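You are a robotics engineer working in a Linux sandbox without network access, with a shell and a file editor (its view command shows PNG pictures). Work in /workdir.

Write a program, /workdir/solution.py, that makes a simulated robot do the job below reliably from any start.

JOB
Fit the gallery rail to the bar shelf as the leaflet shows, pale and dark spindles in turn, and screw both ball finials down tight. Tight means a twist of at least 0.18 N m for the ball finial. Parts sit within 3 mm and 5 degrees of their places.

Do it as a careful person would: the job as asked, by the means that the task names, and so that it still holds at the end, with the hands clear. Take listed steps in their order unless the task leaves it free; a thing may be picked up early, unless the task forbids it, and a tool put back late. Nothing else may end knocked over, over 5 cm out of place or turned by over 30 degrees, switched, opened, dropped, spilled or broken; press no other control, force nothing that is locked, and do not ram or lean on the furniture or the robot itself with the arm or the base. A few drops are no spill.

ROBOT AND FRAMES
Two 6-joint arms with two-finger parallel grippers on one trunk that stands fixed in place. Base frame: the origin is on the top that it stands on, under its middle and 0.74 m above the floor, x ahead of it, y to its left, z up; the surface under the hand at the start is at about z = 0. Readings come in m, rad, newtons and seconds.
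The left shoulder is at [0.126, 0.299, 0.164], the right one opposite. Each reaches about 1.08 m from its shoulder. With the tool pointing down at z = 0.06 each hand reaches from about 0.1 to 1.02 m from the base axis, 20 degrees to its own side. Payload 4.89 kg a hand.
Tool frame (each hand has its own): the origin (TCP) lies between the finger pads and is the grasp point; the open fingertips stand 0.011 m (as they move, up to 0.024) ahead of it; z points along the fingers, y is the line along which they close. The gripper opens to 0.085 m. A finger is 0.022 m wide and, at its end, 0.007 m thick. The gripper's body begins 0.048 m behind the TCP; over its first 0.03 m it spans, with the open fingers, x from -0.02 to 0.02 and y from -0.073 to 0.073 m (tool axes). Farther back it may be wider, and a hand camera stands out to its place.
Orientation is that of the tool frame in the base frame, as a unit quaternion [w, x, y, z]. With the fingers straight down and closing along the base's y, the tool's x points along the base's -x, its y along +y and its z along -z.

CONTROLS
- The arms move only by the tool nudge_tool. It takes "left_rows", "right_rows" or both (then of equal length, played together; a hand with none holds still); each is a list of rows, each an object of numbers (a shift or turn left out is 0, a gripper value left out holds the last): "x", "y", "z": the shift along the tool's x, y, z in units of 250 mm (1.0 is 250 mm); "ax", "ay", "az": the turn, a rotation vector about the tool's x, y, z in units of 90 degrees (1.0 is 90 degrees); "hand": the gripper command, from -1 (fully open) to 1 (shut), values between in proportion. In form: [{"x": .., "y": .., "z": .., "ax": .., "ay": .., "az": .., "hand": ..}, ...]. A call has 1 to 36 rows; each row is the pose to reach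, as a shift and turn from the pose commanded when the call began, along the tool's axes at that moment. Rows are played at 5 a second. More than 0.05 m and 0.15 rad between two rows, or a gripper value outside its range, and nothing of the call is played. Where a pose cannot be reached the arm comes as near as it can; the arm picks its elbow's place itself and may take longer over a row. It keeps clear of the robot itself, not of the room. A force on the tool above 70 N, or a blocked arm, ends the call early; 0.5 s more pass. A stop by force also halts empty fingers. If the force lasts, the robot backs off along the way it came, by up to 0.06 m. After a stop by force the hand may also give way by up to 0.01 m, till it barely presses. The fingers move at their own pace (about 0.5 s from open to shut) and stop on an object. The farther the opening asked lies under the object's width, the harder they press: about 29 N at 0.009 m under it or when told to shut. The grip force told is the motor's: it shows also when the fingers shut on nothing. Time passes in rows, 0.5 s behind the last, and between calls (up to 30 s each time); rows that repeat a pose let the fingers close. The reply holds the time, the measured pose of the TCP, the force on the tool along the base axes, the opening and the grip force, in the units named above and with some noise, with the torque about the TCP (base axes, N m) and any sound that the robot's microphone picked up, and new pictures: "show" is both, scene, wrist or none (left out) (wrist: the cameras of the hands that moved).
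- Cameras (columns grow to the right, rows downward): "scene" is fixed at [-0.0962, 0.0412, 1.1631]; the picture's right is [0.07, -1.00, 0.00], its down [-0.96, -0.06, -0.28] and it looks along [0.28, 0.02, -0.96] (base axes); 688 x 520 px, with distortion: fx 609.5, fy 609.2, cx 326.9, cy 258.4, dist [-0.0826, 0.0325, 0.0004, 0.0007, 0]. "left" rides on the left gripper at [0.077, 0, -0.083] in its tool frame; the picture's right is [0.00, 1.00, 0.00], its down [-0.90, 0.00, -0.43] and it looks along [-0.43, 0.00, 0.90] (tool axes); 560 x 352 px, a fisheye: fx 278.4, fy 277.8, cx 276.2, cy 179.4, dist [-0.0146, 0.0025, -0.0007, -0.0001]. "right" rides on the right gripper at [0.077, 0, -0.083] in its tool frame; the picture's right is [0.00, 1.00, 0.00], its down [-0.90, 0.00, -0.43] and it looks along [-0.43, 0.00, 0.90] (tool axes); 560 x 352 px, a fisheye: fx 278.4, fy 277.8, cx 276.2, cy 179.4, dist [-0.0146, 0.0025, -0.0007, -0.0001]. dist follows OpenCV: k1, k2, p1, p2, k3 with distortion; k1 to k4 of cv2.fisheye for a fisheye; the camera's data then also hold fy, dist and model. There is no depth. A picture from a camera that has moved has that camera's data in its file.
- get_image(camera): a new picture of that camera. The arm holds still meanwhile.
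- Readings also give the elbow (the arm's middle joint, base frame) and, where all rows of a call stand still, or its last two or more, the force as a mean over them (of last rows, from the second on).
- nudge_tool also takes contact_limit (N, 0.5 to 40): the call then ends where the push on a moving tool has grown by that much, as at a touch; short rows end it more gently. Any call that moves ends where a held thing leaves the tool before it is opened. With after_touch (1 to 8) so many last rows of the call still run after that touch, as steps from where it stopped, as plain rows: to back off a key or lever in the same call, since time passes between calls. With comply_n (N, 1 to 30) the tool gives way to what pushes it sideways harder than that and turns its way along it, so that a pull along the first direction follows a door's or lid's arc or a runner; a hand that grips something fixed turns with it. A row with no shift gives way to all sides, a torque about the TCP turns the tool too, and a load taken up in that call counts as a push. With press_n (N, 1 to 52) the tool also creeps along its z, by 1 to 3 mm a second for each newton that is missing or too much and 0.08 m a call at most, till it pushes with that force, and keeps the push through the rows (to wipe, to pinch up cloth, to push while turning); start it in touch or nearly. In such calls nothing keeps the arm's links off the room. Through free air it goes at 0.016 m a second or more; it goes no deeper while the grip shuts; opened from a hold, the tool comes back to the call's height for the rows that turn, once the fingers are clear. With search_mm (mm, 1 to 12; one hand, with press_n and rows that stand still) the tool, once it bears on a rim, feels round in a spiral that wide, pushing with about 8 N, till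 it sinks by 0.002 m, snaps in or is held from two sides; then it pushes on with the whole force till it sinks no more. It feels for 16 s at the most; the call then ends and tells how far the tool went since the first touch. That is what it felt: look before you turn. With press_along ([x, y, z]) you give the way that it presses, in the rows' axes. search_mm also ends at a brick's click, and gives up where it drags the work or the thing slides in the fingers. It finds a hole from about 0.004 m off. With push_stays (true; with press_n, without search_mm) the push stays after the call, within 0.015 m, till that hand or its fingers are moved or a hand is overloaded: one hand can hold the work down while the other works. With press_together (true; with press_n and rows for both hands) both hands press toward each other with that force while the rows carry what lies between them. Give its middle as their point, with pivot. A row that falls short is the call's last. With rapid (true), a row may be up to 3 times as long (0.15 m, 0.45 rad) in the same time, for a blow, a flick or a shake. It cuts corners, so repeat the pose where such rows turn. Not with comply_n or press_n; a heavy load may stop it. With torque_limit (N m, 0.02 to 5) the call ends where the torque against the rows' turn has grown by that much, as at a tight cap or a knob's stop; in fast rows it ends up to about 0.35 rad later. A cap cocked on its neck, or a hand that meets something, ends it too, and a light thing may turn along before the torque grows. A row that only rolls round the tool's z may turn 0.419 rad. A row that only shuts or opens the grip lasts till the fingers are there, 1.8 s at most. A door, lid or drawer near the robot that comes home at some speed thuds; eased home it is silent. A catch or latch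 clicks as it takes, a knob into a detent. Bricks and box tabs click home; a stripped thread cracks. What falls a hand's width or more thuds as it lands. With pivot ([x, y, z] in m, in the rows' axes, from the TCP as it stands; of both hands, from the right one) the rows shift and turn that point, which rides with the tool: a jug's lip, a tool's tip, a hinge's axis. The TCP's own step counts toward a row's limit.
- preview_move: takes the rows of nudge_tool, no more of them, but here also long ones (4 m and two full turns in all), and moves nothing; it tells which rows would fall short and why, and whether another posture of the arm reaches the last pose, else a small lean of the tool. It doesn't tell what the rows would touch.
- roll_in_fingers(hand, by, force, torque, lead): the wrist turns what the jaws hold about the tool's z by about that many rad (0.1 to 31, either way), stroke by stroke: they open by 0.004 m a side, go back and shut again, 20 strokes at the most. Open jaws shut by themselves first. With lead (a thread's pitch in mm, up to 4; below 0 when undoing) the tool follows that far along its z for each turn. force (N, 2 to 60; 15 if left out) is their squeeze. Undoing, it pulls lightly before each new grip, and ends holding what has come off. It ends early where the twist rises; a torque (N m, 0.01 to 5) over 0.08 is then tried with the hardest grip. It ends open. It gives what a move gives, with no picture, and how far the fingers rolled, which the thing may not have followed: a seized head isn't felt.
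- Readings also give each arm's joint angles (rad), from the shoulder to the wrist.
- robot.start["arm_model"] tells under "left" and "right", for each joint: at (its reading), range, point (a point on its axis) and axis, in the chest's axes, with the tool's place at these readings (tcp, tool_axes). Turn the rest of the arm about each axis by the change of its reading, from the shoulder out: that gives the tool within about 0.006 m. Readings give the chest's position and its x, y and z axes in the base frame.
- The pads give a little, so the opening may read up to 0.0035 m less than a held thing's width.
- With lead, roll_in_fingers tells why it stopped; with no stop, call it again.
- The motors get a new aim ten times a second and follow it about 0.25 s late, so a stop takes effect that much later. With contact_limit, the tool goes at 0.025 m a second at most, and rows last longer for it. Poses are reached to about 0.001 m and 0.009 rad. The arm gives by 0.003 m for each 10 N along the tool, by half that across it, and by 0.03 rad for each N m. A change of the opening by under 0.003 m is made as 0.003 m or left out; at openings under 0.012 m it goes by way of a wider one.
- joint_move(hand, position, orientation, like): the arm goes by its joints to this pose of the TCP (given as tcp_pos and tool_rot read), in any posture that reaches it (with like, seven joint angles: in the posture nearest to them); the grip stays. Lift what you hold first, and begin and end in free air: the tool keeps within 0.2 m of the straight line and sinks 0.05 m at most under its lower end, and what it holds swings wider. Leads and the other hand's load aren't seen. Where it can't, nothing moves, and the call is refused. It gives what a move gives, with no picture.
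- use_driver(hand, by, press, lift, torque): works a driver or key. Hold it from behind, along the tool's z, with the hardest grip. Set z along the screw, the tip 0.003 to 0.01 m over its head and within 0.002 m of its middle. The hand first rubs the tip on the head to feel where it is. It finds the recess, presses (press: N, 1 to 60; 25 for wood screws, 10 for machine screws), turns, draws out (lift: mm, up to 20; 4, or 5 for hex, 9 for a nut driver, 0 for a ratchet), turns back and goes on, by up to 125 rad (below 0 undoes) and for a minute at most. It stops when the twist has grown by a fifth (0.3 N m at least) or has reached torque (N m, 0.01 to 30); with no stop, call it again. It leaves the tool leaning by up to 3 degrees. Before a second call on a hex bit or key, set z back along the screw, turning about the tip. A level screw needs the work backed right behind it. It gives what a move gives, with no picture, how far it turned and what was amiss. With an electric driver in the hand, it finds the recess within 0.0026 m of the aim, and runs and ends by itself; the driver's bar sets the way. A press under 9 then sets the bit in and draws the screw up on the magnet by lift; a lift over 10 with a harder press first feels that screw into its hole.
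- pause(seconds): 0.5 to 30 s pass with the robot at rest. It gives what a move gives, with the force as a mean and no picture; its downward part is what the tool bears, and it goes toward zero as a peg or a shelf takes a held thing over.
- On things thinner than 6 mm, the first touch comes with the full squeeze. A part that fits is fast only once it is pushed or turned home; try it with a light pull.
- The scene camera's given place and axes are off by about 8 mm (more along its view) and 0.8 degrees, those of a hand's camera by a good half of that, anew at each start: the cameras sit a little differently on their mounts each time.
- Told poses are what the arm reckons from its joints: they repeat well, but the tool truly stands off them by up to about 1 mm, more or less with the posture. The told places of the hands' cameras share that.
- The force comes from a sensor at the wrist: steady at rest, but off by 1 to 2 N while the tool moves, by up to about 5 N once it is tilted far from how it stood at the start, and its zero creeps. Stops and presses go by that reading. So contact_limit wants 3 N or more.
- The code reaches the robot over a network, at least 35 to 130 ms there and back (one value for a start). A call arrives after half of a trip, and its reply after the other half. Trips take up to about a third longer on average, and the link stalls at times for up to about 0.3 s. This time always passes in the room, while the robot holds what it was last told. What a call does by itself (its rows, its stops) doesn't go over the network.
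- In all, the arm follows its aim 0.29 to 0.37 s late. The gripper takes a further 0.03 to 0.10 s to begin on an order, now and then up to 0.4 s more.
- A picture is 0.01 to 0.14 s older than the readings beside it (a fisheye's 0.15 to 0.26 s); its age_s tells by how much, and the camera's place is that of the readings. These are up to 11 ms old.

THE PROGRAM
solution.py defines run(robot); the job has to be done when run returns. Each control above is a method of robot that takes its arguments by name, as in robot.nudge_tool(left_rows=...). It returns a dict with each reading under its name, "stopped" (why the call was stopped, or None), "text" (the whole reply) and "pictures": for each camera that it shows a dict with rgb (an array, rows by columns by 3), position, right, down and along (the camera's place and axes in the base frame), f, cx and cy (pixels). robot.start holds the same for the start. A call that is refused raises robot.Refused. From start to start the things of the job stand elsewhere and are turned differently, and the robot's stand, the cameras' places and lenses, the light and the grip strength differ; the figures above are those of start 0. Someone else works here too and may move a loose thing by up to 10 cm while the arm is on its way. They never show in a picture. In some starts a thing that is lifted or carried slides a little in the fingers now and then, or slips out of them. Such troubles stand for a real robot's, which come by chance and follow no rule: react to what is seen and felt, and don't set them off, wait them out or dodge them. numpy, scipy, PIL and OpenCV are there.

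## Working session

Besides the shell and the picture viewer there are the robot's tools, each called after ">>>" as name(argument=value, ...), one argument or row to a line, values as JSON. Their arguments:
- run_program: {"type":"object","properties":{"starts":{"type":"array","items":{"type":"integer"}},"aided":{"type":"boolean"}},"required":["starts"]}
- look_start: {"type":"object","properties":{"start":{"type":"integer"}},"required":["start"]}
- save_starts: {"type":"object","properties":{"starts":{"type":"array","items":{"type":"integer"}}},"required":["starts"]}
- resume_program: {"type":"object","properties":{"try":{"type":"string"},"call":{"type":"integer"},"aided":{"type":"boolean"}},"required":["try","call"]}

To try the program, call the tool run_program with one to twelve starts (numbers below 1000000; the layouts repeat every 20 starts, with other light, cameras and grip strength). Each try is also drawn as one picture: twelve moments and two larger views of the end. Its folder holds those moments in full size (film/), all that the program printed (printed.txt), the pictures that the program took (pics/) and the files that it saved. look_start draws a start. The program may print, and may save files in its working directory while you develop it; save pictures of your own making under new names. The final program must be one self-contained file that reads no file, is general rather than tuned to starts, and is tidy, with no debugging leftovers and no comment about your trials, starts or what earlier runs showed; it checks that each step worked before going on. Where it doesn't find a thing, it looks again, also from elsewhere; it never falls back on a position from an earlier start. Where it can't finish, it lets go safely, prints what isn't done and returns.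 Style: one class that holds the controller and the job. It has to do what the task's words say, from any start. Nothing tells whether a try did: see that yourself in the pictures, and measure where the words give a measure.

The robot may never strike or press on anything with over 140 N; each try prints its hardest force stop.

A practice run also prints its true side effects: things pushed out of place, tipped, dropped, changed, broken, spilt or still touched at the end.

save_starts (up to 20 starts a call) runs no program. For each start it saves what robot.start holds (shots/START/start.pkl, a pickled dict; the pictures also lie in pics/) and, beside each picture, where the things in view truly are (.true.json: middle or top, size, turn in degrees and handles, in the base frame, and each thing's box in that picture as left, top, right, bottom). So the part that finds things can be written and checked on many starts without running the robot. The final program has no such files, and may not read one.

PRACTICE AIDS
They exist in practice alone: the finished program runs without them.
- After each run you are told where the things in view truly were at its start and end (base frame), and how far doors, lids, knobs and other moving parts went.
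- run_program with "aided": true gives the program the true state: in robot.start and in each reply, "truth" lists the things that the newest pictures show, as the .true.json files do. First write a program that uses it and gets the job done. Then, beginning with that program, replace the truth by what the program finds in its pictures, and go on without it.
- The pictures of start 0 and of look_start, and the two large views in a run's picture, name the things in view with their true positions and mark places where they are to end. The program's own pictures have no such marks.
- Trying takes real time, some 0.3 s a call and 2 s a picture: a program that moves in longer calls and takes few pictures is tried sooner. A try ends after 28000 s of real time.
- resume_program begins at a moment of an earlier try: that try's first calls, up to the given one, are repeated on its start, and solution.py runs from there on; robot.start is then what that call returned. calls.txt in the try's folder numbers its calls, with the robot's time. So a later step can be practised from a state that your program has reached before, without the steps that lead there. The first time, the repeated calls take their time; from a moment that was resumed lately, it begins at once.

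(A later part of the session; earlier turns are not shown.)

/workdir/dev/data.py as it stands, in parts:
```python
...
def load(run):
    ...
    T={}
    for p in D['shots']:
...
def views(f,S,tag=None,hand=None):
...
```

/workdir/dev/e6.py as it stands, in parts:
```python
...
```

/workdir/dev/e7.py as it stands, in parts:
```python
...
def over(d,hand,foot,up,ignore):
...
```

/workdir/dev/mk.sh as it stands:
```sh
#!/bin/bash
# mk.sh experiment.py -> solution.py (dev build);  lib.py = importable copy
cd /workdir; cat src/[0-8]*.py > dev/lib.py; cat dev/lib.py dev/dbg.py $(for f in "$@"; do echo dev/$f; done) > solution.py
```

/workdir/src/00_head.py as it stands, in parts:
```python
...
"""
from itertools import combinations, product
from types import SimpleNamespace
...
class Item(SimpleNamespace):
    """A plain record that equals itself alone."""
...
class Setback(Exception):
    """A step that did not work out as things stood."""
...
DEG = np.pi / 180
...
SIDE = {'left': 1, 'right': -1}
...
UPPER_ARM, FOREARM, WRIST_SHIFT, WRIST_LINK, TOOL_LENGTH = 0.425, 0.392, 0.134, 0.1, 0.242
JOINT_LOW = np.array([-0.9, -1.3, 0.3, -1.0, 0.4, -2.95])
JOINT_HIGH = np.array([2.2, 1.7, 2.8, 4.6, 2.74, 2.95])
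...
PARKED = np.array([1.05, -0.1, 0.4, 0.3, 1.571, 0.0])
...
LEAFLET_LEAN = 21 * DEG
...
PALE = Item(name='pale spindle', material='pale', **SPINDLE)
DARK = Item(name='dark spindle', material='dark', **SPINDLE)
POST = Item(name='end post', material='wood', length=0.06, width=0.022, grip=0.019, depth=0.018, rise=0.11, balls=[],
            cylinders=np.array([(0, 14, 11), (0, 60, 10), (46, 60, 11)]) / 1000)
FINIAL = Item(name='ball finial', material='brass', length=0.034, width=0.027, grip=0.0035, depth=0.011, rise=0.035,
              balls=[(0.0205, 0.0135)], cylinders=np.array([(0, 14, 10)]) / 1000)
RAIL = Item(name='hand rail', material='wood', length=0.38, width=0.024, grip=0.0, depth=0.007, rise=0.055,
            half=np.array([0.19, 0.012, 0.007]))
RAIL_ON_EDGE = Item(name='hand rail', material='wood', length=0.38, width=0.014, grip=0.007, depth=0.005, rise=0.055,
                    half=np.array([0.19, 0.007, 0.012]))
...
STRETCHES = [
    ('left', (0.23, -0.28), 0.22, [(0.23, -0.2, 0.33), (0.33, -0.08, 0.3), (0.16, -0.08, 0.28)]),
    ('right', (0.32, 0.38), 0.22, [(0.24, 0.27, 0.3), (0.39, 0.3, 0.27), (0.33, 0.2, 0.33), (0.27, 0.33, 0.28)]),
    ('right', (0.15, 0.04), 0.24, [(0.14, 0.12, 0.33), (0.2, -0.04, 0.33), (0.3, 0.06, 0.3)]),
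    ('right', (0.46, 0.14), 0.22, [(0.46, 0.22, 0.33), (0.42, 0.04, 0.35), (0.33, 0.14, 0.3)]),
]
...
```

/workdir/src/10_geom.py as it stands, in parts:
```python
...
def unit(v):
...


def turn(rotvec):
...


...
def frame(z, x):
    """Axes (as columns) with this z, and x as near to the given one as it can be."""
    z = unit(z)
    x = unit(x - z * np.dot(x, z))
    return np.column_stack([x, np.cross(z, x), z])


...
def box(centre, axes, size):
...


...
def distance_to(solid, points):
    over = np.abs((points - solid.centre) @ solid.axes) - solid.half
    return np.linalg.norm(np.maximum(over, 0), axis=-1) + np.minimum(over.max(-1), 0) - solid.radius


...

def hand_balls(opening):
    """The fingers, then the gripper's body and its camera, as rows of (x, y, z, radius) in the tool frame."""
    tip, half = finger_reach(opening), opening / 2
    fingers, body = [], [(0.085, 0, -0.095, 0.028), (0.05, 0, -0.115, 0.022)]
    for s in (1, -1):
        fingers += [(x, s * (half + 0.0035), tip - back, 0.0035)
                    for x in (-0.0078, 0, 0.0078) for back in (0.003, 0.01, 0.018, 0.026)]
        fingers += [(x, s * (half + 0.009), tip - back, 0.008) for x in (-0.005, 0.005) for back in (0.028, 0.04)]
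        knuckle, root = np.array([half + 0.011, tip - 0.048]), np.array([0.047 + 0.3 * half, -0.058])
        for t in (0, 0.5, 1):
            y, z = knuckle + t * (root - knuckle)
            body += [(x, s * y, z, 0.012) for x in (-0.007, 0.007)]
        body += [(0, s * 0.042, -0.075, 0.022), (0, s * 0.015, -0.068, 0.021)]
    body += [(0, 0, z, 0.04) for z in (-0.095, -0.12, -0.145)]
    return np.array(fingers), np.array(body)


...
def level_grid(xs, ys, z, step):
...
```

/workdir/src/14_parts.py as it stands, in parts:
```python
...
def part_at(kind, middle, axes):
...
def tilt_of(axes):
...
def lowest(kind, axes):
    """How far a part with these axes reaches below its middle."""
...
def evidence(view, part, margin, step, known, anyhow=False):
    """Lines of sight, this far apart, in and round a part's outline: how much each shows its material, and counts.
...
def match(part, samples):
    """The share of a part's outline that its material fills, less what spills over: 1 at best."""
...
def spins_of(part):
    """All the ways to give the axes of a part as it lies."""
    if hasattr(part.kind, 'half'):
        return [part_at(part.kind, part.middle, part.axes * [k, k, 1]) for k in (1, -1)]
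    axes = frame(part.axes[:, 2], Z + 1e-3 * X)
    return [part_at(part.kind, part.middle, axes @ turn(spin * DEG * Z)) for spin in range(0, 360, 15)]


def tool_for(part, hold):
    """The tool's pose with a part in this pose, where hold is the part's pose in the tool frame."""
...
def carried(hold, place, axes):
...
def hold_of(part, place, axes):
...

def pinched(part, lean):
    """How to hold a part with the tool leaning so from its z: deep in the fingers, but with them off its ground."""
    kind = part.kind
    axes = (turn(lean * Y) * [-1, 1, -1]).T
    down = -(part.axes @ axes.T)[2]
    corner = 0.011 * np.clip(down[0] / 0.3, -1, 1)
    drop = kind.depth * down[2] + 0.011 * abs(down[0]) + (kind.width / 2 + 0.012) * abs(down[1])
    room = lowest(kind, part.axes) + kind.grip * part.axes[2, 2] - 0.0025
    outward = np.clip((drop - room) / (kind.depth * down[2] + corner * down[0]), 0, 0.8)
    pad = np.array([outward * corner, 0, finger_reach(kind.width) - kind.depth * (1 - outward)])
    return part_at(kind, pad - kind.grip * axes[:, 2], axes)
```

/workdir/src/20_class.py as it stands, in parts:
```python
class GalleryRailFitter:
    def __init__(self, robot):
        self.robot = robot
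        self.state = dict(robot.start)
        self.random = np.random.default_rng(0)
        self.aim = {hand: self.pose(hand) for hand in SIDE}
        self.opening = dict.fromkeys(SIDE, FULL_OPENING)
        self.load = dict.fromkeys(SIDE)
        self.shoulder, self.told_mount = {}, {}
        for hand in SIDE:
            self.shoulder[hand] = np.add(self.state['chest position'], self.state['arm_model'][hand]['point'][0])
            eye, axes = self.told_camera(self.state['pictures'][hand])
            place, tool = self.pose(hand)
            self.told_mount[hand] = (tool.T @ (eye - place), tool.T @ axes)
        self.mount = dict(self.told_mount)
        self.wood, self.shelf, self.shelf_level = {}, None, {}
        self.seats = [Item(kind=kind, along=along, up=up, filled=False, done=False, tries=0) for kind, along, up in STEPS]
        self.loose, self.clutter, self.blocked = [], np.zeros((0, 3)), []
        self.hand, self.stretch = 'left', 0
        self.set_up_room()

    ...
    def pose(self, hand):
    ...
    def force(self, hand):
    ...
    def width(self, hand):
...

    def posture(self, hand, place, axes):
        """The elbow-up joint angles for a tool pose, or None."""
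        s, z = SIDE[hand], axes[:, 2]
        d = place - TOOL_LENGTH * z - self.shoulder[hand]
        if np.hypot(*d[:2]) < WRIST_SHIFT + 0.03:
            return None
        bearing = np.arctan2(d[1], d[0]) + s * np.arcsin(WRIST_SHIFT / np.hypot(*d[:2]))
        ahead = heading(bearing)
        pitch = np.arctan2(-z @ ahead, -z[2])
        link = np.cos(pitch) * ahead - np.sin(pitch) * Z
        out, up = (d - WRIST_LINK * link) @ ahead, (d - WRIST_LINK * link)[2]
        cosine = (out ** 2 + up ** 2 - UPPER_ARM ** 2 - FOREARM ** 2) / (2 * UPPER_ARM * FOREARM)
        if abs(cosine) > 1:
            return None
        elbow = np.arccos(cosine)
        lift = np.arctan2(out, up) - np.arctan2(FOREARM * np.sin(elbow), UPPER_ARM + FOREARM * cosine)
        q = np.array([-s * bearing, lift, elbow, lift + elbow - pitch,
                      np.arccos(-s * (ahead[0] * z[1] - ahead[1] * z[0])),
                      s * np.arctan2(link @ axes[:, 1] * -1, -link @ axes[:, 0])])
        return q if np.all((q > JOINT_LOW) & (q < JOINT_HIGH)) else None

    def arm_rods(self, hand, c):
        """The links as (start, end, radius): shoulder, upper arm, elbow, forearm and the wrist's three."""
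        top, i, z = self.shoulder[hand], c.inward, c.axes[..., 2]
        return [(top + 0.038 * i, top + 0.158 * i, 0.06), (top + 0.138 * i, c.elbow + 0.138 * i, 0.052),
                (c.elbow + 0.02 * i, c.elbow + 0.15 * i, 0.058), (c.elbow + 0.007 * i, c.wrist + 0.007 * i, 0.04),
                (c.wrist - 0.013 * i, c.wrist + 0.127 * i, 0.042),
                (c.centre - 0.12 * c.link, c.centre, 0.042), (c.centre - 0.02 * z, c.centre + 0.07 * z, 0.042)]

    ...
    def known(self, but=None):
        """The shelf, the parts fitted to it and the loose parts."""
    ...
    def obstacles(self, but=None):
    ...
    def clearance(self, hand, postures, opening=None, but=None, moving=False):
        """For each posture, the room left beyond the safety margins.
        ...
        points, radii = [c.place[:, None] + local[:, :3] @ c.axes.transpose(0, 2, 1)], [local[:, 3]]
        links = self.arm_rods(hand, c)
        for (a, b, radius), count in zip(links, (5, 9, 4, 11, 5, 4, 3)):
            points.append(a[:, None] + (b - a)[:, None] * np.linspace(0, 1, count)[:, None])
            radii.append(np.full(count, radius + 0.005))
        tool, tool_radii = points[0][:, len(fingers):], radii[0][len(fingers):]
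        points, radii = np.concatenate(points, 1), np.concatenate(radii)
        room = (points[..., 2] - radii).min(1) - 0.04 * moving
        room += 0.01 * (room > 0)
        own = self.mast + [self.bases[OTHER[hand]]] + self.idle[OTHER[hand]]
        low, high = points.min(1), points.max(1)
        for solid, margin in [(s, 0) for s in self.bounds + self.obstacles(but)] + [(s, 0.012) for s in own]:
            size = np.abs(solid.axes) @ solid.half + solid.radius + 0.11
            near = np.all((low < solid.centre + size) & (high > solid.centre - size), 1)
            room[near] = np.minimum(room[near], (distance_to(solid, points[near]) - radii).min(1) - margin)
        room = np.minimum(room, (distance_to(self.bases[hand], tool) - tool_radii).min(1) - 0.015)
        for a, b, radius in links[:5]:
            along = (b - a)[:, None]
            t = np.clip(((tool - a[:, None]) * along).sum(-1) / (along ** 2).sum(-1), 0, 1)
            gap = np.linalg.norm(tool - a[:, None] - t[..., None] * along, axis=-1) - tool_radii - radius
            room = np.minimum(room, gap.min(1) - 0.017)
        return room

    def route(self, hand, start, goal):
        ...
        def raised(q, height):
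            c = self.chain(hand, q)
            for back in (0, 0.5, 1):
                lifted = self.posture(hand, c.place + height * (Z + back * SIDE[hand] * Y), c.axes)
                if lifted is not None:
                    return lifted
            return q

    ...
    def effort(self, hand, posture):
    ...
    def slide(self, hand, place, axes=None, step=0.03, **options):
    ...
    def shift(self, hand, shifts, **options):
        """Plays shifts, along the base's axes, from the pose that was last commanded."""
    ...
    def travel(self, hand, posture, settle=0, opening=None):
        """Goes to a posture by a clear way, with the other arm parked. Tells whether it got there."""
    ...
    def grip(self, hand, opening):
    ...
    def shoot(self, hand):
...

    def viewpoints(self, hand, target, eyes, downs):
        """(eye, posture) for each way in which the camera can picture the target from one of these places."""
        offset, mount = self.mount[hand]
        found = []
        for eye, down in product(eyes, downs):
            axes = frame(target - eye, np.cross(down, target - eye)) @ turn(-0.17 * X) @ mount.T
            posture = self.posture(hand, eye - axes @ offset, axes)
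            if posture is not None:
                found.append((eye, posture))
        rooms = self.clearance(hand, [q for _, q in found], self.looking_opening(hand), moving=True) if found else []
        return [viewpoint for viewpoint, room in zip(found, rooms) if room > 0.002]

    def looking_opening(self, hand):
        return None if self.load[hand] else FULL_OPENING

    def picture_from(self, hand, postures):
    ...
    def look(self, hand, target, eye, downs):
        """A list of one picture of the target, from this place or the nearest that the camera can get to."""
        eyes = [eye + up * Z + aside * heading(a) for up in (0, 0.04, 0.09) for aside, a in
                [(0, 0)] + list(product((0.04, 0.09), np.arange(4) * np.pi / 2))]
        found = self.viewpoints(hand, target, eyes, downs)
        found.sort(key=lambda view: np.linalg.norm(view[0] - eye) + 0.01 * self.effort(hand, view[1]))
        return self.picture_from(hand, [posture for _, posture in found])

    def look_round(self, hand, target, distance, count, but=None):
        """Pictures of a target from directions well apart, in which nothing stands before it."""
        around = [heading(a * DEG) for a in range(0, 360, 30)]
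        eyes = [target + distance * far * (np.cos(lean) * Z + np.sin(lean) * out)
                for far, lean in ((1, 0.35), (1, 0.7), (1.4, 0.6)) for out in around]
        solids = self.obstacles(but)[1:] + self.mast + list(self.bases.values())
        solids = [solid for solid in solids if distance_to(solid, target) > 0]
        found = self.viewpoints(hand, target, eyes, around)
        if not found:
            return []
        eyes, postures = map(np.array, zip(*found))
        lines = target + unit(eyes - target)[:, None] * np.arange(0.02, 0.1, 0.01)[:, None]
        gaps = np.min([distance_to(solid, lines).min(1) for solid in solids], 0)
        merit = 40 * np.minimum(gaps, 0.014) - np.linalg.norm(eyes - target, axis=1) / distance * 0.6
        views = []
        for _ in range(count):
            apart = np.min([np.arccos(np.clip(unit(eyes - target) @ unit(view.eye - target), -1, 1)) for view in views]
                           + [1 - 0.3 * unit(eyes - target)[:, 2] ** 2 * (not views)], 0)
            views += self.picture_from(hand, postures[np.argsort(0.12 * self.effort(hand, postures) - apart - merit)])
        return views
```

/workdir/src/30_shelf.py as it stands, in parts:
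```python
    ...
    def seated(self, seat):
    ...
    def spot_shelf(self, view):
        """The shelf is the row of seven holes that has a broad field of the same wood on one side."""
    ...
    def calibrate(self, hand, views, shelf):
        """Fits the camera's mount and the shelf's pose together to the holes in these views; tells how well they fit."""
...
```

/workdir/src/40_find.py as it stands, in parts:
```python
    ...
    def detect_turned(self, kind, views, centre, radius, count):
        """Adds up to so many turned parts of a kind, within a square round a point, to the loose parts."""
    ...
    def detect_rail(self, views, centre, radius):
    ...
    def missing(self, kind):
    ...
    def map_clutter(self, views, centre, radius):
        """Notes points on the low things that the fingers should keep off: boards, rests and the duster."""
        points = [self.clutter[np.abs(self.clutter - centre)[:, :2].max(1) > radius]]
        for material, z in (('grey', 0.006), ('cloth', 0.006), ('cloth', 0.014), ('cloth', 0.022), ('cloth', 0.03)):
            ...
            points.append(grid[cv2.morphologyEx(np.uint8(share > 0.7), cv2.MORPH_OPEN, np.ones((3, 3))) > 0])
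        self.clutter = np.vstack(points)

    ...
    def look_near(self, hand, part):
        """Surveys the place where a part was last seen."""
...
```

```bash
cd /workdir && cat > src/50_move.py <<'EOF'

    # ------------------------------------------------------------ planning a part's move

    def way_in(self, hand, options, opening, but, rise=None):
        """The handiest clear way straight in to one of these (part's pose, hold): from so far above, or to pick it."""
        ways = []
        for part, hold in options:
            place, axes = tool_for(part, hold)
            if axes[2, 2] < -0.47:
                top = max(part.middle[2] + lowest(part.kind, -part.axes) + 0.022, 0.07)
                back = rise * Z if rise else -0.03 * axes[:, 2] + Z * max(top - place[2] + 0.006 * axes[2, 2], 0)
                line = [self.posture(hand, place + back * t, axes) for t in (1, 0.7, 0.4, 0.2, 0)]
                if all(posture is not None for posture in line):
                    ways.append(Item(part=part, hold=hold, place=place, axes=axes, back=back, line=line, opening=opening))
        if not ways:
            return None
        rooms = self.clearance(hand, np.vstack([way.line for way in ways]), opening, but).reshape(len(ways), -1).min(1)
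        balls, clutter = np.vstack(hand_balls(opening)), cKDTree(self.clutter)
        for way, room in zip(ways, rooms):
            crowding = balls[:, 3] + 0.005 - clutter.query(way.place + balls[:, :3] @ way.axes.T, distance_upper_bound=0.05)[0]
            failed = sum(np.linalg.norm(place - way.place) < 0.012 and abs(axes[:, 1] @ way.axes[:, 1]) > 0.93
                         and axes[:, 2] @ way.axes[:, 2] > 0.98 for place, axes in self.blocked)
            way.cost = (np.inf if room < 0 else 0) + (
                np.arccos(min(-way.axes[2, 2], 1)) ** 2 + 0.4 * max(way.axes[2, 0], 0) + 2 * abs(way.axes[2, 1])
                + max(1 - room / 0.01, 0) + 250 * max(crowding.max(), 0) + 3 * failed + 0.04 * self.effort(hand, way.line[0]))
        best = min(ways, key=lambda way: way.cost)
        return best if best.cost < np.inf else None

    def way_to(self, hand, hold, goals, seat=None):
        """The way in to one of these poses for a part that is held so: in its seat, or on the bench."""
        options = [(spun, hold) for goal in goals for spun in spins_of(goal)]
        return self.way_in(hand, options, hold.kind.width + 0.01, seat, hold.kind.rise if seat else 0.07)

    def way_to_take(self, hand, part, goals, seat=None):
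        """The way to pick a part such that the hand can then bring it to one of these poses, or None."""
        shape, best = graspable(part), None
        leans = (0, 12, 25) if part.kind is RAIL else (0, 12, 25, 35, 45, 55, 70, 90, 110, 125, 140)
        for lean in np.array([sign * lean for lean in leans for sign in (-1, 1)][1:]) * DEG:
            slants = [abs(abs(lean) - tilt_of(pose.axes)) for pose in (shape, goals[0])]
            if max(slants) > 1.08 or (best and best.cost < slants[0] ** 2 + slants[1] ** 2):
                continue
            options = [(spun, pinched(spun, lean)) for spun in spins_of(shape)
                       if (spun.axes @ turn(lean * Y))[2, 2] > 0.47]
            for spare, penalty in ((0.018, 0), (0.009, 0.5)):
                way = self.way_in(hand, options, shape.kind.width + spare, part)
                onward = way and self.way_to(hand, way.hold, goals, seat)
                if onward:
                    way.cost += onward.cost + penalty
                    way.goals, way.seat = goals, seat
                    best = way if best is None or way.cost < best.cost else best
                if way and (not onward or way.cost < 1):
                    break
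        return best

    def free_spots(self, kind, but=None):
        """A few places on the bench ahead of the shelf, best first, with room for a part and the hand."""
        if kind.name == RAIL.name:
            spots, reach = level_grid((0.4, 0.57), (0.15, 0.38), 0.01, 0.02), np.arange(-0.2, 0.21, 0.02)
        else:
            spots, reach = level_grid((0.32, 0.53), (-0.1, 0.25), 0.01, 0.02), np.zeros(1)
        spots = spots.reshape(-1, 3)
        points = spots[:, None] + reach[:, None] * Y
        room = np.min([distance_to(solid, points) for solid in self.obstacles(but)]
                      + [cKDTree(self.clutter).query(points)[0] + 0.01], (0, 2))
        merit = np.minimum(room, 0.085) - 0.1 * np.linalg.norm(spots - [0.4, 0.05, 0], axis=1)
        chosen = []
        for i in np.argsort(-merit):
            if len(chosen) < 4 and room[i] > 0.04 and all(np.linalg.norm(spots[i] - spot) > 0.05 for spot in chosen):
                chosen.append(spots[i])
        return chosen

    def next_move(self, hand, part, seat, moves):
        """The first of at most so many moves by which this hand starts a part toward its seat, or None.

        A post or finial goes on its stud only from standing, and the rail only from lying flat.
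        """
        kind = part.kind
        shape = graspable(part)
        ready = kind in (PALE, DARK) or (shape.kind is kind and abs(part.axes[2, 1]) < 0.1 and part.axes[2, 2] > 0.985)
        way = ready and self.way_to_take(hand, part, [self.seated(seat)], seat)
        for rest in range(1, moves):
            for spot in () if way else self.free_spots(kind, part):
                for goal in resting(shape.kind, spot, rest):
                    way = way or self.way_to_take(hand, part, [goal])
                    if way and kind is not RAIL and not any(self.next_move(h, goal, seat, rest) for h in SIDE):
                        way = None
        return way or None

    # ------------------------------------------------------------ picking and setting down

    def holds(self, hand):
        return self.load[hand] is not None and self.width(hand) > 0.005

    def keep_hold(self, hand):
        if not self.holds(hand):
            raise Setback('the part slipped from the fingers')

    def go_to(self, hand, way, opening=None):
        if not self.travel(hand, way.line[0], 2, opening):
            self.blocked.append((way.place, way.axes))
            return False
        return True

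    def descend(self, hand, height, step, limit, **options):
        """Goes straight down, to this height or to a touch. Tells how far above that height it ended."""
        drop = self.pose(hand)[0][2] - height
        if drop > 0:
            self.shift(hand, np.linspace(0, -drop, int(drop / step) + 2)[1:, None] * Z, contact_limit=limit, **options)
        return self.pose(hand)[0][2] - height

    def rise(self, hand, by):
        return self.shift(hand, np.linspace(0, by, int(by / 0.012) + 2)[1:, None] * Z)

    def reach_in(self, hand, way):
        """Brings the open fingers round a part, and backs out again if they meet something."""
        self.slide(hand, way.place, step=0.005, contact_limit=5)
        short = np.linalg.norm(self.pose(hand)[0] - way.place)
        if short > 0.0035:
            self.blocked.append((way.place, way.axes))
            self.slide(hand, way.place + way.back, step=0.012)
            raise Setback(f'the fingers stopped {short * 1000:.0f} mm short of the {way.part.kind.name}')
        if self.force(hand)[2] > 3:
            self.rise(hand, 0.001)

    def pick(self, hand, part, way):
        kind = way.part.kind
        if not self.go_to(hand, way, way.opening):
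            raise Setback(f'the hand did not get to the {kind.name}')
        still = match(part, [evidence(self.shoot(hand), part, 0.006, 0.001, self.known(part))])
        self.note('  still', round(still, 2))
        if still < 0.2:
            self.loose.remove(part)
            self.look_near(hand, part)
            raise Setback(f'the {kind.name} has been moved')
        self.reach_in(hand, way)
        self.grip(hand, 0.0)
        self.note('  gripped', self.width(hand), self.force(hand), (self.pose(hand)[0] - way.place) * 1000)
        if not -0.0045 < self.width(hand) - kind.width < 0.005:
            self.blocked.append((way.place, way.axes))
            self.grip(hand, way.opening)
            self.slide(hand, way.place + way.back, step=0.012)
            raise Setback(f'the fingers did not close on the {kind.name}')
        hold = hold_of(way.part, *self.pose(hand))
        self.load[hand] = part_at(kind, hold.middle * [1, 0, 1], way.hold.axes)
        self.opening[hand] = self.width(hand)
        self.loose.remove(part)
        self.last_seen = part
        self.rise(hand, max(0.07 - part.middle[2] + lowest(part.kind, part.axes), 0.035))
        self.keep_hold(hand)

    def let_go(self, hand, rise):
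        self.grip(hand, self.load[hand].kind.width + 0.01)
        self.load[hand] = None
        self.rise(hand, rise)

    def set_down(self, hand, goals):
        """Sets the held part on the bench in one of these poses. Tells whether there was a way to."""
        for _ in range(3):
            way = self.way_to(hand, self.load[hand], goals)
            if way and self.go_to(hand, way):
                self.keep_hold(hand)
                self.descend(hand, way.place[2] + 0.012, 0.005, 4)
                self.descend(hand, way.place[2] - 0.006, 0.002, 3)
                self.keep_hold(hand)
                self.note('  set down', (self.pose(hand)[0] - way.place) * 1000, self.force(hand))
                part = carried(self.load[hand], *self.pose(hand))
                if part.kind is RAIL_ON_EDGE:
                    self.tip_over(hand, part)
                else:
                    self.let_go(hand, 0.07)
                    self.loose.append(part)
                return True
        return False

    def tip_over(self, hand, rail):
        """Lets go of the rail as it leans on its edge, so that it settles on its broad face."""
        self.grip(hand, rail.kind.width + 0.006)
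        self.load[hand] = None
        place, axes = self.aim[hand]
        self.slide(hand, place - 0.03 * axes[:, 2], step=0.004)
        self.rise(hand, 0.05)
        along = unit(rail.axes[:, 0] * [1, 1, 0])
        self.loose.append(part_at(RAIL, np.append(rail.middle[:2], 0.007) + 0.007 * unit(rail.axes[:, 2] * [1, 1, 0]), frame(Z, along)))

    def put_aside(self, hand):
        """Sets down what the hand holds, as gently as the grip allows."""
        kind = self.load[hand].kind
        for rest in (1, 2, 3):
            for spot in self.free_spots(kind):
                goals = resting(kind, spot, rest)
                if goals and self.set_down(hand, goals):
                    return
        raise Setback(f'there is no room to set down the {kind.name}')
EOF
cat >> src/14_parts.py <<'EOF'


def graspable(part):
    """A part as it is to be gripped: a rail that stands on its narrow side is gripped across its thickness."""
    if part.kind is RAIL and abs(part.axes[2, 1]) > abs(part.axes[2, 2]):
        return part_at(RAIL_ON_EDGE, part.middle, part.axes @ turn(-np.sign(part.axes[2, 1]) * np.pi / 2 * X))
    return part


def resting(kind, spot, how):
    """Poses in which a part can be left at a spot: 1 ready to be fitted, 2 lying, 3 leaning so far that it sinks down."""
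    if hasattr(kind, 'half'):
        rolls = () if how > 1 else (0,) if kind is RAIL else (-48, 48)
        turns = [frame(Z, Y) @ turn(roll * DEG * X) for roll in rolls]
    elif how == 1:
        turns = [np.eye(3)] * (kind in (POST, FINIAL))
    else:
        tilt = (55 if how == 3 else 81 if kind is FINIAL else 90) * DEG
        turns = [turn(yaw * DEG * Z) @ turn(tilt * Y) for yaw in (90, 270, 135, 225, 45, 315, 180, 0)]
    return [part_at(kind, np.append(spot[:2], lowest(kind, axes)), axes) for axes in turns]
EOF
cat > dev/tp.py <<'EOF'
# offline planner test on the survey data
from data import *
import time,sys
class P(GalleryRailFitter):
    def note(s,*a): pass
    def describe(s,p): return ''
import data; data.GalleryRailFitter=P
def world(n):
    f,S,T=load(n)
    for hand in SIDE:
        f.shelf=f.spot_shelf(views(f,S,'over',hand)[0]); f.calibrate(hand,views(f,S,'over cal',hand),f.shelf); f.shelf_level[hand]=.034
    for s in f.seats: s.along*=np.sign(f.shelf.axes[1,0])
    t=[t for t in T if 'leaflet' in t['name']][0]; ax=turn(t['yaw']*DEG*Z); L=ax@turn(-LEAFLET_LEAN*X)
    f.leaflet=box(np.array(t['centre'])*[1,1,0]-.0965*ax[:,1]+L@[0,.08,.143],L,[.44,.172,.3]); f.unseen=[]
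    for tags,st in (('parts',STRETCHES[0]),('spin rail',STRETCHES[1])):
        V=views(f,S,tags); c=np.append(st[1],.02)
        if tags!='parts': f.detect_rail(V,c,st[2])
        for k in ((POST,FINIAL) if tags=='parts' else (PALE,DARK)): f.detect_turned(k,V,c,st[2],f.missing(k))
        f.map_clutter(V,c,st[2])
    for h in SIDE: f.state[h+'_joint angles']=np.insert(PARKED,2,0)
    return f
if __name__=='__main__':
  for n in map(int,sys.argv[1:]):
    f=world(n); s='%d sh%s n%d'%(n,np.round(f.shoulder['left'][:2]*1000),len(f.loose)); t0=time.time(); tm=0
    for seat in f.seats:
        s+=' |'+seat.kind.name.split()[-1][0].upper()
        for it in range(4):
            parts=[p for p in f.loose if p.kind is seat.kind]
            part=min(parts,key=lambda p:(p is not getattr(f,'last',None),p.middle[1]*(1 if seat.kind in(PALE,DARK) else -1))); t1=time.time()
            for moves in (1,2,3):
                ws=[(w.cost,h,w) for h in SIDE for w in [f.next_move(h,part,seat,moves)] if w]
                if ws: break
            tm=max(tm,time.time()-t1)
            if not ws: s+=' FAIL'; f.loose.remove(part); break
            c,h,w=min(ws,key=lambda x:x[0]); lean=np.arctan2(w.hold.axes[0,2],-w.hold.axes[2,2])/DEG
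            s+=' %s%.0f/%.1f'%(h[0],lean,c); f.loose.remove(part)
            if w.seat: break
            g=w.goals[0]
            if g.kind is RAIL_ON_EDGE: g=resting(RAIL,g.middle,1)[0]
            f.loose.append(g); f.last=g
        seat.filled=True
    print(s,'%.0fs max %.1f'%(time.time()-t0,tm),flush=True)
EOF
dev/mk.sh e6.py; cd dev; (timeout 500 python tp.py 0 1 2 3 4 5 6 7 8 9 > ../v/r.txt 2>&1 &  timeout 500 python tp.py 10 11 12 13 14 15 16 17 18 19 > ../v/l.txt 2>&1; wait); cat ../v/r.txt ../v/l.txt
```

```text
0 sh[ 60. 420.] n12 |S r-0/0.2 |S r-12/0.3 |S r-25/0.5 |S r-25/0.6 |S r-0/0.2 |S r-12/0.3 |S r-12/0.3 |P l-0/0.2 |P l-0/0.2 |R r-0/0.4 |F l-35/4.0 l-0/0.2 |F l-0/0.2 5s max 1.6
1 sh[ 60. 420.] n12 |S l-0/0.2 |S r-0/0.2 |S r-0/0.2 |S r-12/0.2 |S r-0/0.2 |S r-0/0.2 |S r-12/0.3 |P l-0/0.2 |P r-0/0.2 |R l-0/0.4 |F l-45/1.5 l-0/0.2 |F l55/3.1 r-0/0.2 7s max 2.2
2 sh[ 60. 420.] n12 |S r-12/0.3 |S r-0/0.2 |S r-12/0.2 |S r-12/0.3 |S r-12/0.3 |S r-0/0.2 |S r-12/0.3 |P l-0/0.2 |P l-90/0.2 r-45/1.7 r-0/0.2 |R r-0/0.4 |F l-45/4.1 l-0/0.2 |F r-0/0.2 142s max 131.8
3 sh[ 60. 420.] n12 |S r-0/0.2 |S r-12/0.2 |S r-12/0.5 |S r-25/0.6 |S r-0/0.2 |S r-12/0.3 |S r-12/0.3 |P FAIL |P r-0/0.2 |R r-0/0.4 |F l35/1.2 l-0/0.2 |F r-45/2.3 r-0/0.1 30s max 23.0
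4 sh[ 60. 420.] n12 |S r-0/1.1 |S r-12/0.3 |S r-25/0.5 |S r-25/0.6 |S r-0/1.1 |S r-12/0.3 |S r-12/0.5 |P l-12/0.7 |P r-0/0.2 |R r-0/2.4 r-0/0.3 |F r-45/1.7 l-0/0.2 |F l-45/1.3 r-0/0.1 10s max 1.6
5 sh[ 60. 420.] n12 |S r-0/0.2 |S r-12/0.2 |S r-12/0.5 |S r-25/0.7 |S r-0/0.2 |S r-12/0.3 |S r-12/0.3 |P r-45/1.4 l-0/0.4 |P l-90/2.1 r-45/1.7 r-0/0.1 |R r-12/0.4 |F l-45/1.6 l-0/0.2 |F l-110/0.7 r35/1.9 r-0/0.1 175s max 91.6
10 sh[ 60. 420.] n12 |S r-12/0.5 |S r-12/0.3 |S r-12/0.2 |S r-25/0.6 |S r-0/0.7 |S r-0/0.2 |S r-12/0.3 |P l12/0.4 |P r-0/0.2 |R r-0/0.3 |F r35/1.9 l-0/0.2 |F l-45/1.3 r-0/0.1 9s max 2.2
11 sh[ 60. 420.] n12 |S r-0/0.2 |S r-12/0.3 |S r-12/0.5 |S r-25/0.6 |S r-0/0.2 |S r-12/0.3 |S r-12/0.5 |P l-0/0.2 |P r-0/0.2 |R r-0/0.3 |F l90/1.6 r-45/1.4 l-0/0.2 |F l-0/0.2 68s max 62.0
12 sh[ 60. 420.] n12 |S l-0/0.2 |S r-0/0.2 |S r-0/0.2 |S r-12/0.3 |S r-0/0.2 |S r-0/0.2 |S r-12/0.3 |P l-0/0.1 |P r-0/0.2 |R l-0/0.4 |F l-90/0.8 r35/1.9 l-0/0.2 |F l-110/0.5 r35/1.9 r-0/0.2 149s max 77.2
13 sh[ 60. 420.] n12 |S r-0/0.2 |S r-0/0.2 |S r-0/0.2 |S r-12/0.2 |S r-0/0.2 |S r-0/0.2 |S r-12/0.3 |P l-0/0.3 |P l-45/1.5 r-0/0.2 |R r-0/0.4 |F l-35/1.4 l-0/0.2 |F r25/2.3 r-0/0.2 9s max 2.1
14 sh[ 60. 420.] n12 |S r-0/0.2 |S r-12/0.2 |S r-25/0.5 |S r-25/0.6 |S r-0/0.2 |S r-12/0.3 |S r-25/0.7 |P l12/0.4 |P l-45/1.5 r-0/0.1 |R r-0/0.6 r-0/0.3 |F l-45/1.3 l-0/0.2 |F l-12/0.3 10s max 2.7
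15 sh[ 60. 420.] n12 |S r-12/0.3 |S r-0/0.2 |S r-12/0.2 |S r-12/0.3 |S r-0/0.2 |S r-0/0.2 |S r-12/0.3 |P l-55/1.8 l-0/0.2 |P l-90/3.0 l-55/1.7 r-0/0.2 |R r-0/0.4 |F l-0/0.2 |F r-0/0.2 82s max 75.3
16 sh[ 60. 420.] n12 |S r-0/0.2 |S r-12/0.3 |S r-12/0.3 |S l-25/0.6 |S r-0/0.2 |S r-12/0.3 |S r-12/0.3 |P l-0/0.2 |P l-0/0.2 |R r-0/0.4 |F l90/2.4 r-45/1.4 l-0/0.2 |F r-45/1.9 r-0/0.1 43s max 36.8
Traceback (most recent call last):
  File "/workdir/dev/tp.py", line 29, in <module>
    part=min(parts,key=lambda p:(p is not getattr(f,'last',None),p.middle[1]*(1 if seat.kind in(PALE,DARK) else -1))); t1=time.time()
ValueError: min() iterable argument is empty
```

```bash
cd /workdir && python - <<'EOF'
s=open('src/20_class.py').read()
a=s.index("    def posture("); b=s.index("    def arm_rods")
s=s[:a]+'''    def postures(self, hand, places, axes):
        """The elbow-up joint angles for rows of tool poses, and which of these can be reached."""
        s, z = SIDE[hand], axes[..., 2]
        d = places - TOOL_LENGTH * z - self.shoulder[hand]
        span = np.hypot(d[..., 0], d[..., 1])
        bearing = np.arctan2(d[..., 1], d[..., 0]) + s * np.arcsin(np.minimum(WRIST_SHIFT / span, 1))
        ahead = np.cos(bearing)[..., None] * X + np.sin(bearing)[..., None] * Y
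        pitch = np.arctan2(-(z * ahead).sum(-1), -z[..., 2])
        link = np.cos(pitch)[..., None] * ahead - np.sin(pitch)[..., None] * Z
        out, up = ((d - WRIST_LINK * link) * ahead).sum(-1), (d - WRIST_LINK * link)[..., 2]
        cosine = np.clip((out ** 2 + up ** 2 - UPPER_ARM ** 2 - FOREARM ** 2) / (2 * UPPER_ARM * FOREARM), -1, 1)
        elbow = np.arccos(cosine)
        lift = np.arctan2(out, up) - np.arctan2(FOREARM * np.sin(elbow), UPPER_ARM + FOREARM * cosine)
        q = np.stack([-s * bearing, lift, elbow, lift + elbow - pitch, np.arccos(-s * np.cross(ahead, z)[..., 2]),
                      s * np.arctan2(-(link * axes[..., 1]).sum(-1), -(link * axes[..., 0]).sum(-1))], -1)
        return q, np.all((q > JOINT_LOW) & (q < JOINT_HIGH), -1) & (span > WRIST_SHIFT + 0.03)

'''+s[b:]
s=s.replace('''                lifted = self.posture(hand, c.place + height * (Z + back * SIDE[hand] * Y), c.axes)
                if lifted is not None:
''','''                lifted, reached = self.postures(hand, c.place + height * (Z + back * SIDE[hand] * Y), c.axes)
                if reached:
''')
a=s.index("    def viewpoints"); b=s.index("    def looking_opening")
s=s[:a]+'''    def viewpoints(self, hand, target, eyes, downs):
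        """The eyes, of these, from which the camera can picture the target, and the postures that go with them."""
        offset, mount = self.mount[hand]
        eyes, downs = map(np.array, zip(*product(eyes, downs)))
        axes = frame(target - eyes, np.cross(downs, target - eyes)) @ turn(-0.17 * X) @ mount.T
        postures, good = self.postures(hand, eyes - axes @ offset, axes)
        good[good] = self.clearance(hand, postures[good], self.looking_opening(hand), moving=True) > 0.002
        return eyes[good], postures[good]

'''+s[b:]
s=s.replace('''        found = self.viewpoints(hand, target, eyes, downs)
        found.sort(key=lambda view: np.linalg.norm(view[0] - eye) + 0.01 * self.effort(hand, view[1]))
        return self.picture_from(hand, [posture for _, posture in found])
''','''        eyes, postures = self.viewpoints(hand, target, eyes, downs)
        order = np.argsort(np.linalg.norm(eyes - eye, axis=1) + 0.01 * self.effort(hand, postures))
        return self.picture_from(hand, postures[order])
''')
s=s.replace('''        found = self.viewpoints(hand, target, eyes, around)
        if not found:
            return []
        eyes, postures = map(np.array, zip(*found))
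''','''        eyes, postures = self.viewpoints(hand, target, eyes, around)
''')
s=s.replace('''            near = np.all((low < solid.centre + size) & (high > solid.centre - size), 1)
            room[near] = np.minimum(room[near], (distance_to(solid, points[near]) - radii).min(1) - margin)
''','''            near = np.all((low < solid.centre + size) & (high > solid.centre - size), 1) & (room > -0.03)
            if near.any():
                room[near] = np.minimum(room[near], (distance_to(solid, points[near]) - radii).min(1) - margin)
''')
s=s.replace("""            size = np.abs(solid.axes) @ solid.half + solid.radius + 0.11
""","""            size = np.abs(solid.axes) @ solid.half + solid.radius + 0.03
""").replace("low, high = points.min(1), points.max(1)","low, high = (points - radii[:, None]).min(1), (points + radii[:, None]).max(1)")
s=s.replace("        room += 0.01 * (room > 0)\n","        room = np.minimum(room + 0.01 * (room > 0), 0.018)\n")
open('src/20_class.py','w').write(s)

s=open('src/10_geom.py').read()
s=s.replace('''    x = unit(x - z * np.dot(x, z))
    return np.column_stack([x, np.cross(z, x), z])''','''    x = unit(x - z * (x * z).sum(-1, keepdims=True))
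    return np.stack([x, np.cross(z, x), z], -1)''')
s=s.replace('''    return np.linalg.norm(np.maximum(over, 0), axis=-1) + np.minimum(over.max(-1), 0) - solid.radius''','''    x, y, z = np.moveaxis(over, -1, 0)
    outside = np.sqrt(np.maximum(x, 0) ** 2 + np.maximum(y, 0) ** 2 + np.maximum(z, 0) ** 2)
    return outside + np.minimum(np.maximum(np.maximum(x, y), z), 0) - solid.radius''')
s=s.replace("def hand_balls","@cache\ndef hand_balls")
open('src/10_geom.py','w').write(s)
s=open('src/00_head.py').read()
s=s.replace("from itertools","from functools import cache\nfrom itertools")
open('src/00_head.py','w').write(s)

s=open('src/14_parts.py').read()
s=s.replace('''    return [part_at(part.kind, part.middle, axes @ turn(spin * DEG * Z)) for spin in range(0, 360, 15)]''','''    return [part_at(part.kind, part.middle, spun) for spun in axes @ turn(np.arange(0, 360, 15)[:, None] * DEG * Z)]''')
s=s.replace("def pinched(part, lean):","def pinched(part, lean, shallow=0.0):").replace("corner * down[0]), 0, 0.8)","corner * down[0]), shallow, 0.8)")
open('src/14_parts.py','w').write(s)

s=open('src/50_move.py').read()
a=s.index("    def way_in"); b=s.index("    def way_to(")
s=s[:a]+'''    def way_in(self, hand, options, opening, but, rise=None):
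        """The handiest clear way straight in to one of these (part's pose, hold): from so far above, or to pick it."""
        ways = []
        for part, hold in options:
            place, axes = tool_for(part, hold)
            if axes[2, 2] < -0.47:
                top = 0 if rise else max(part.middle[2] + lowest(part.kind, -part.axes) + 0.022, 0.07)
                back = rise * Z if rise else -0.03 * axes[:, 2] + Z * max(top - place[2] + 0.006 * axes[2, 2], 0)
                ways.append(Item(part=part, hold=hold, place=place, axes=axes, back=back, opening=opening))
        if not ways:
            return None
        places, axes, backs = (np.array([getattr(way, name) for way in ways]) for name in ('place', 'axes', 'back'))
        lines, reached = self.postures(hand, places[:, None] + backs[:, None] * np.array([[1], [0.5], [0.2], [0]]), axes[:, None])
        rooms = np.full(len(ways), -1.0)
        rooms[reached.all(1)] = self.clearance(hand, np.vstack([lines[:0, 0], *lines[reached.all(1)]]), opening, but).reshape(-1, 4).min(1)
        balls = np.vstack(hand_balls(opening))
        for way, line, room in zip(ways, lines, rooms):
            way.above, way.cost = line[0], np.inf
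            if room > 0:
                gaps = self.clutter.query(way.place + balls[:, :3] @ way.axes.T, distance_upper_bound=0.05)[0] - balls[:, 3]
                failed = sum(np.linalg.norm(place - way.place) < 0.012 and abs(axes[:, 1] @ way.axes[:, 1]) > 0.93
                             and axes[:, 2] @ way.axes[:, 2] > 0.98 for place, axes in self.blocked)
                way.cost = (np.arccos(min(-way.axes[2, 2], 1)) ** 2 + 0.4 * max(way.axes[2, 0], 0) + 2 * abs(way.axes[2, 1])
                            + max(1 - room / 0.01, 0) + 250 * max(0.005 - gaps.min(), 0) + 3 * failed
                            + 2 * max(line[-1, 2] - 2.2, 0) + 0.04 * self.effort(hand, way.above))
        best = min(ways, key=lambda way: way.cost)
        return best if best.cost < np.inf else None

'''+s[b:]
a=s.index("    def way_to_take"); b=s.index("    def free_spots")
s=s[:a]+'''    def ways_to_take(self, hand, part, leans):
        """The best way to pick a part with each of these leans, the handiest first."""
        shape, ways = graspable(part), []
        for lean in np.array(sorted({sign * lean for lean in leans for sign in (-1, 1)})) * DEG:
            steep = [spun for spun in spins_of(shape) if spun.axes[2] @ [np.sin(lean), 0, np.cos(lean)] > 0.47]
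            found = []
            # Where room is short, the fingers open less, and take the part nearer their tips.
            for spare, shallow, penalty in ((0.018, 0, 0), (0.01, 0, 0.3), (0.01, 0.5, 0.8)):
                if not found or found[0].cost > 1 + np.arccos(min(-found[0].axes[2, 2], 1)) ** 2:
                    options = [(spun, pinched(spun, lean, shallow)) for spun in steep]
                    way = self.way_in(hand, options, shape.kind.width + spare, part)
                    if way:
                        way.cost += penalty
                        found.append(way)
            ways += sorted(found, key=lambda way: way.cost)[:1]
        return sorted(ways, key=lambda way: way.cost)

    def best_move(self, hand, takes, goal, seat=None):
        """The best of these ways to take a part that lets the hand bring it to a pose, or None."""
        best = None
        for take in takes:
            onward = (best is None or take.cost < best.cost) and self.way_to(hand, take.hold, [goal], seat)
            if onward and (best is None or take.cost + onward.cost < best.cost):
                best = Item(hand=hand, take=take, goal=goal, seat=seat, cost=take.cost + onward.cost)
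        return best

'''+s[b:]
a=s.index("    def next_move"); b=s.index("    # ------------------------------------------------------------ picking")
s=s[:a]+'''    def next_move(self, hands, part, seat, stops=2):
        """The first move of the best plan that takes a part to its seat, with at most so many stops on the bench.

        A post or finial goes on its stud only from standing, and the rail only from lying flat.
        """
        kind, shape = part.kind, graspable(part)
        level = shape.kind is kind and abs(part.axes[2, 1]) < 0.1 and part.axes[2, 2] > 0.985
        leans = (0, 12, 25) if kind is RAIL or level else (0, 12, 25, 35, 45, 55, 70, 90, 110, 125, 140)
        takes = {hand: self.ways_to_take(hand, part, leans) for hand in hands}
        moves = []

        def consider(move, later=0.0):
            if move:
                move.cost += later + 0.3 * (move.hand != self.hand)
                moves.append(move)

        if level or kind in (PALE, DARK):
            for hand in hands:
                consider(self.best_move(hand, takes[hand], self.seated(seat), seat))
        for how in range(1, stops + 1):
            goals = [goal for spot in self.free_spots(kind, part) for goal in resting(shape.kind, spot, how)]
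            for goal, hand in product(goals, hands):
                least = min((move.cost for move in moves), default=np.inf)
                if takes[hand] and least > takes[hand][0].cost + 1.7 * how + 0.5 * len(moves):
                    move = self.best_move(hand, takes[hand], goal)
                    if move and kind is RAIL:
                        consider(move, 1)
                    elif move and move.cost + how < least:
                        following = self.next_move(SIDE, goal, seat, how - 1)
                        consider(following and move, following and 1 + following.cost)
        return min(moves, key=lambda move: move.cost, default=None)

'''+s[b:]
s=s.replace("way.line[0], 2, opening","way.above, 2, opening").replace("[cKDTree(self.clutter).query(points)[0] + 0.01]","[self.clutter.query(points)[0] + 0.01]")
s=s.replace("len(chosen) < 4","len(chosen) < 3")
open('src/50_move.py','w').write(s)
s=open('src/40_find.py').read()
s=s.replace("points = [self.clutter[np.abs(self.clutter - centre)[:, :2].max(1) > radius]]","points = [self.clutter.data[np.abs(self.clutter.data - centre)[:, :2].max(1) > radius]]").replace("self.clutter = np.vstack(points)","self.clutter = cKDTree(np.vstack(points))")
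open('src/40_find.py','w').write(s)
s=open('src/20_class.py').read()
s=s.replace("[], np.zeros((0, 3)), []","[], cKDTree(np.zeros((0, 3))), []")
open('src/20_class.py','w').write(s)
s=open('dev/tp.py').read()
a=s.index("            for moves in"); b=s.index("            if g.kind is RAIL_ON")
s=s[:a]+'''            m=f.next_move(SIDE,part,seat); tm=max(tm,time.time()-t1); f.loose.remove(part)
            if not m: s+=' FAIL'; break
            w=m.take; f.hand=m.hand; lean=np.arctan2(w.hold.axes[0,2],-w.hold.axes[2,2])/DEG
            s+=' %s%d/%.1f'%(m.hand[0],round(lean),m.cost)
            if m.seat: break
            g=m.goal
'''+s[b:]
s=s.replace("s='%d sh%s n%d'%(n,np.round(f.shoulder['left'][:2]*1000),len(f.loose))","f.hand='right'; s='%d n%d'%(n,len(f.loose))").replace("            part=min(parts","            if not parts: s+=' NONE'; break\n            part=min(parts").replace("s+=' |'+seat.kind.name.split()[-1][0].upper()","s+=' '+seat.kind.name.split()[-1][0].upper()")
open('dev/tp.py','w').write(s)
EOF
dev/mk.sh e6.py; cd dev; (timeout 500 python tp.py 0 1 2 3 4 5 6 7 8 9 > ../v/r.txt 2>&1 &  timeout 500 python tp.py 10 11 12 13 14 15 16 17 18 19 > ../v/l.txt 2>&1; wait); cat ../v/r.txt ../v/l.txt | sed 's/ S r/ r/g; s/\/0\.[0-5]//g'
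```

```text
0 n12 r-12 r-12 r-25 r-25/0.6 r-12 r-12 r-12 P l0 P l-12/1.0 R r0/0.7 F l-35/5.4 l0 F l-12/0.8 2s max 0.7
1 n12 r-12 r-12 r0 r-12 r-12 r0 r-12 P l0 P r-25/1.0 R r-12 F l-45/3.3 l0 F l55/4.5 r0 3s max 0.7
2 n12 r-12 r-12 r-12 r-12 r-12 r0 r-12 P l0 P l-90/4.3 l-45/3.1 r0 R r0 F l55/5.9 l0 F l-25/0.9 5s max 1.5
3 n12 r-12 r-12 r-12 r-25/0.6 r-12 r-12 r-12 P l-25/3.2 l0 P l-12/1.4 R r0/0.7 F l35/2.8 l0 F l55/3.8 r0 4s max 0.9
4 n12 r-12/1.4 r-12 r-25 r-25/0.6 r0/1.2 r-12 r-12 P l-12/1.0 P r-12/1.3 R r0/3.4 r0 F r-45/3.9 r-12 F l-45/2.8 r0 3s max 0.7
5 n12 r-12 r-12 r-12 r-25/0.7 r0 r-12 r-12 P r-45/3.1 l0/0.7 P l-90/6.2 l-55/3.1 r0 R r-12 F l-45/3.2 l0 F l-110/4.3 l-45/2.9 r0 8s max 2.0
6 n12 r-25/0.7 r-12 r0 r-12 r-12/0.6 r-12 r0 P l0 P l-110/6.6 r-55/3.5 r0 R r-12 F l-45/3.9 l0 F l-90/5.0 l-45/3.0 r-12/0.6 9s max 2.5
7 n12 r-12 r-12 r-12 r-25/0.7 r0 r-12 r-12 P l-90/4.4 r-55/3.2 r-12 P r-12/0.9 R r0/3.4 r0 F l-45/2.9 l0 F l-45/3.3 r0 5s max 1.4
8 n12 r-12 r0 r0 r-12 r-12 r0 r-12 P l0 P l-125/8.6 l45/3.1 r0 R r0 F r-45/3.3 l0 F l-12/0.8 9s max 5.7
9 n12 r-12 r-12 r-12 r-25/0.6 r0 r-12 r-12 P l0 P r-12/1.3 R r0 F l0 F l35/2.8 r0 2s max 0.5
10 n12 r-12/0.6 r-12 r-12 r-25/0.6 r0/0.8 r0 r-12 P l12/0.7 P r-12/1.3 R r0 F r35/3.2 r-12 F l-45/2.8 r0 2s max 0.5
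11 n12 r-12 r-12 r-12 r-25/0.6 r-12 r-12 r-12 P l0 P r-12/1.5 R r0 F l90/5.5 l-45/3.1 l0 F l0/1.0 4s max 1.2
12 n12 r-12 r-12 r0 r-12 r-12 r0 r-12 P l0 P r-12/1.4 R r-12 F l-90/5.2 l-45/3.1 l0 F l-110/4.6 r35/3.2 r0 7s max 2.5
13 n12 r-12 r-12 r0 r-12 r-12 r0 r-12 P l0/0.6 P l-45/2.9 r0 R r0 F l-35/3.1 l0 F l35/3.7 r0 4s max 0.9
14 n12 r-12 r-12 r-25 r-25/0.6 r0 r-12 r-25/0.7 P l12/0.7 P l-45/3.0 r0 R r0/1.6 r0 F l-45/2.9 l0 F l-12/1.0 3s max 0.7
15 n12 r-12 r-12 r-12 r-12 r-12 r0 r-12 P l-55/3.5 l0 P l-90/7.4 l-55/3.4 r0 R r0 F l0 F l-25/0.8 5s max 2.3
16 n12 r-12 r-12 r-12 r-25/0.7 r-12 r-12 r-12 P l0 P l-12/1.1 R r0/0.7 F l90/6.5 l-45/3.1 l0 F r-45/4.2 r0 4s max 1.4
17 n11 r-12 r0 r0 r-12 r-12 r-12 S NONE P l0 P l-45/3.1 r0 R l0/2.2 l-12 F l-110/6.4 l-45/2.6 l0 F l55/4.4 r0 6s max 2.3
18 n12 r-12 r-12 r0 r-12 r-12 r0 r-12 P r45/3.1 l0 P l-12/1.1 R l-12/2.4 l-12 F l35/2.5 l0 F l55/3.9 r0 4s max 0.8
19 n12 r-12 r-12 r-12 r-25/0.6 r-12 r0 r-12 P l0 P l-55/3.1 r0 R r0 F l-45/2.9 l0 F l-110/5.1 l-45/2.9 r0 6s max 2.1
```

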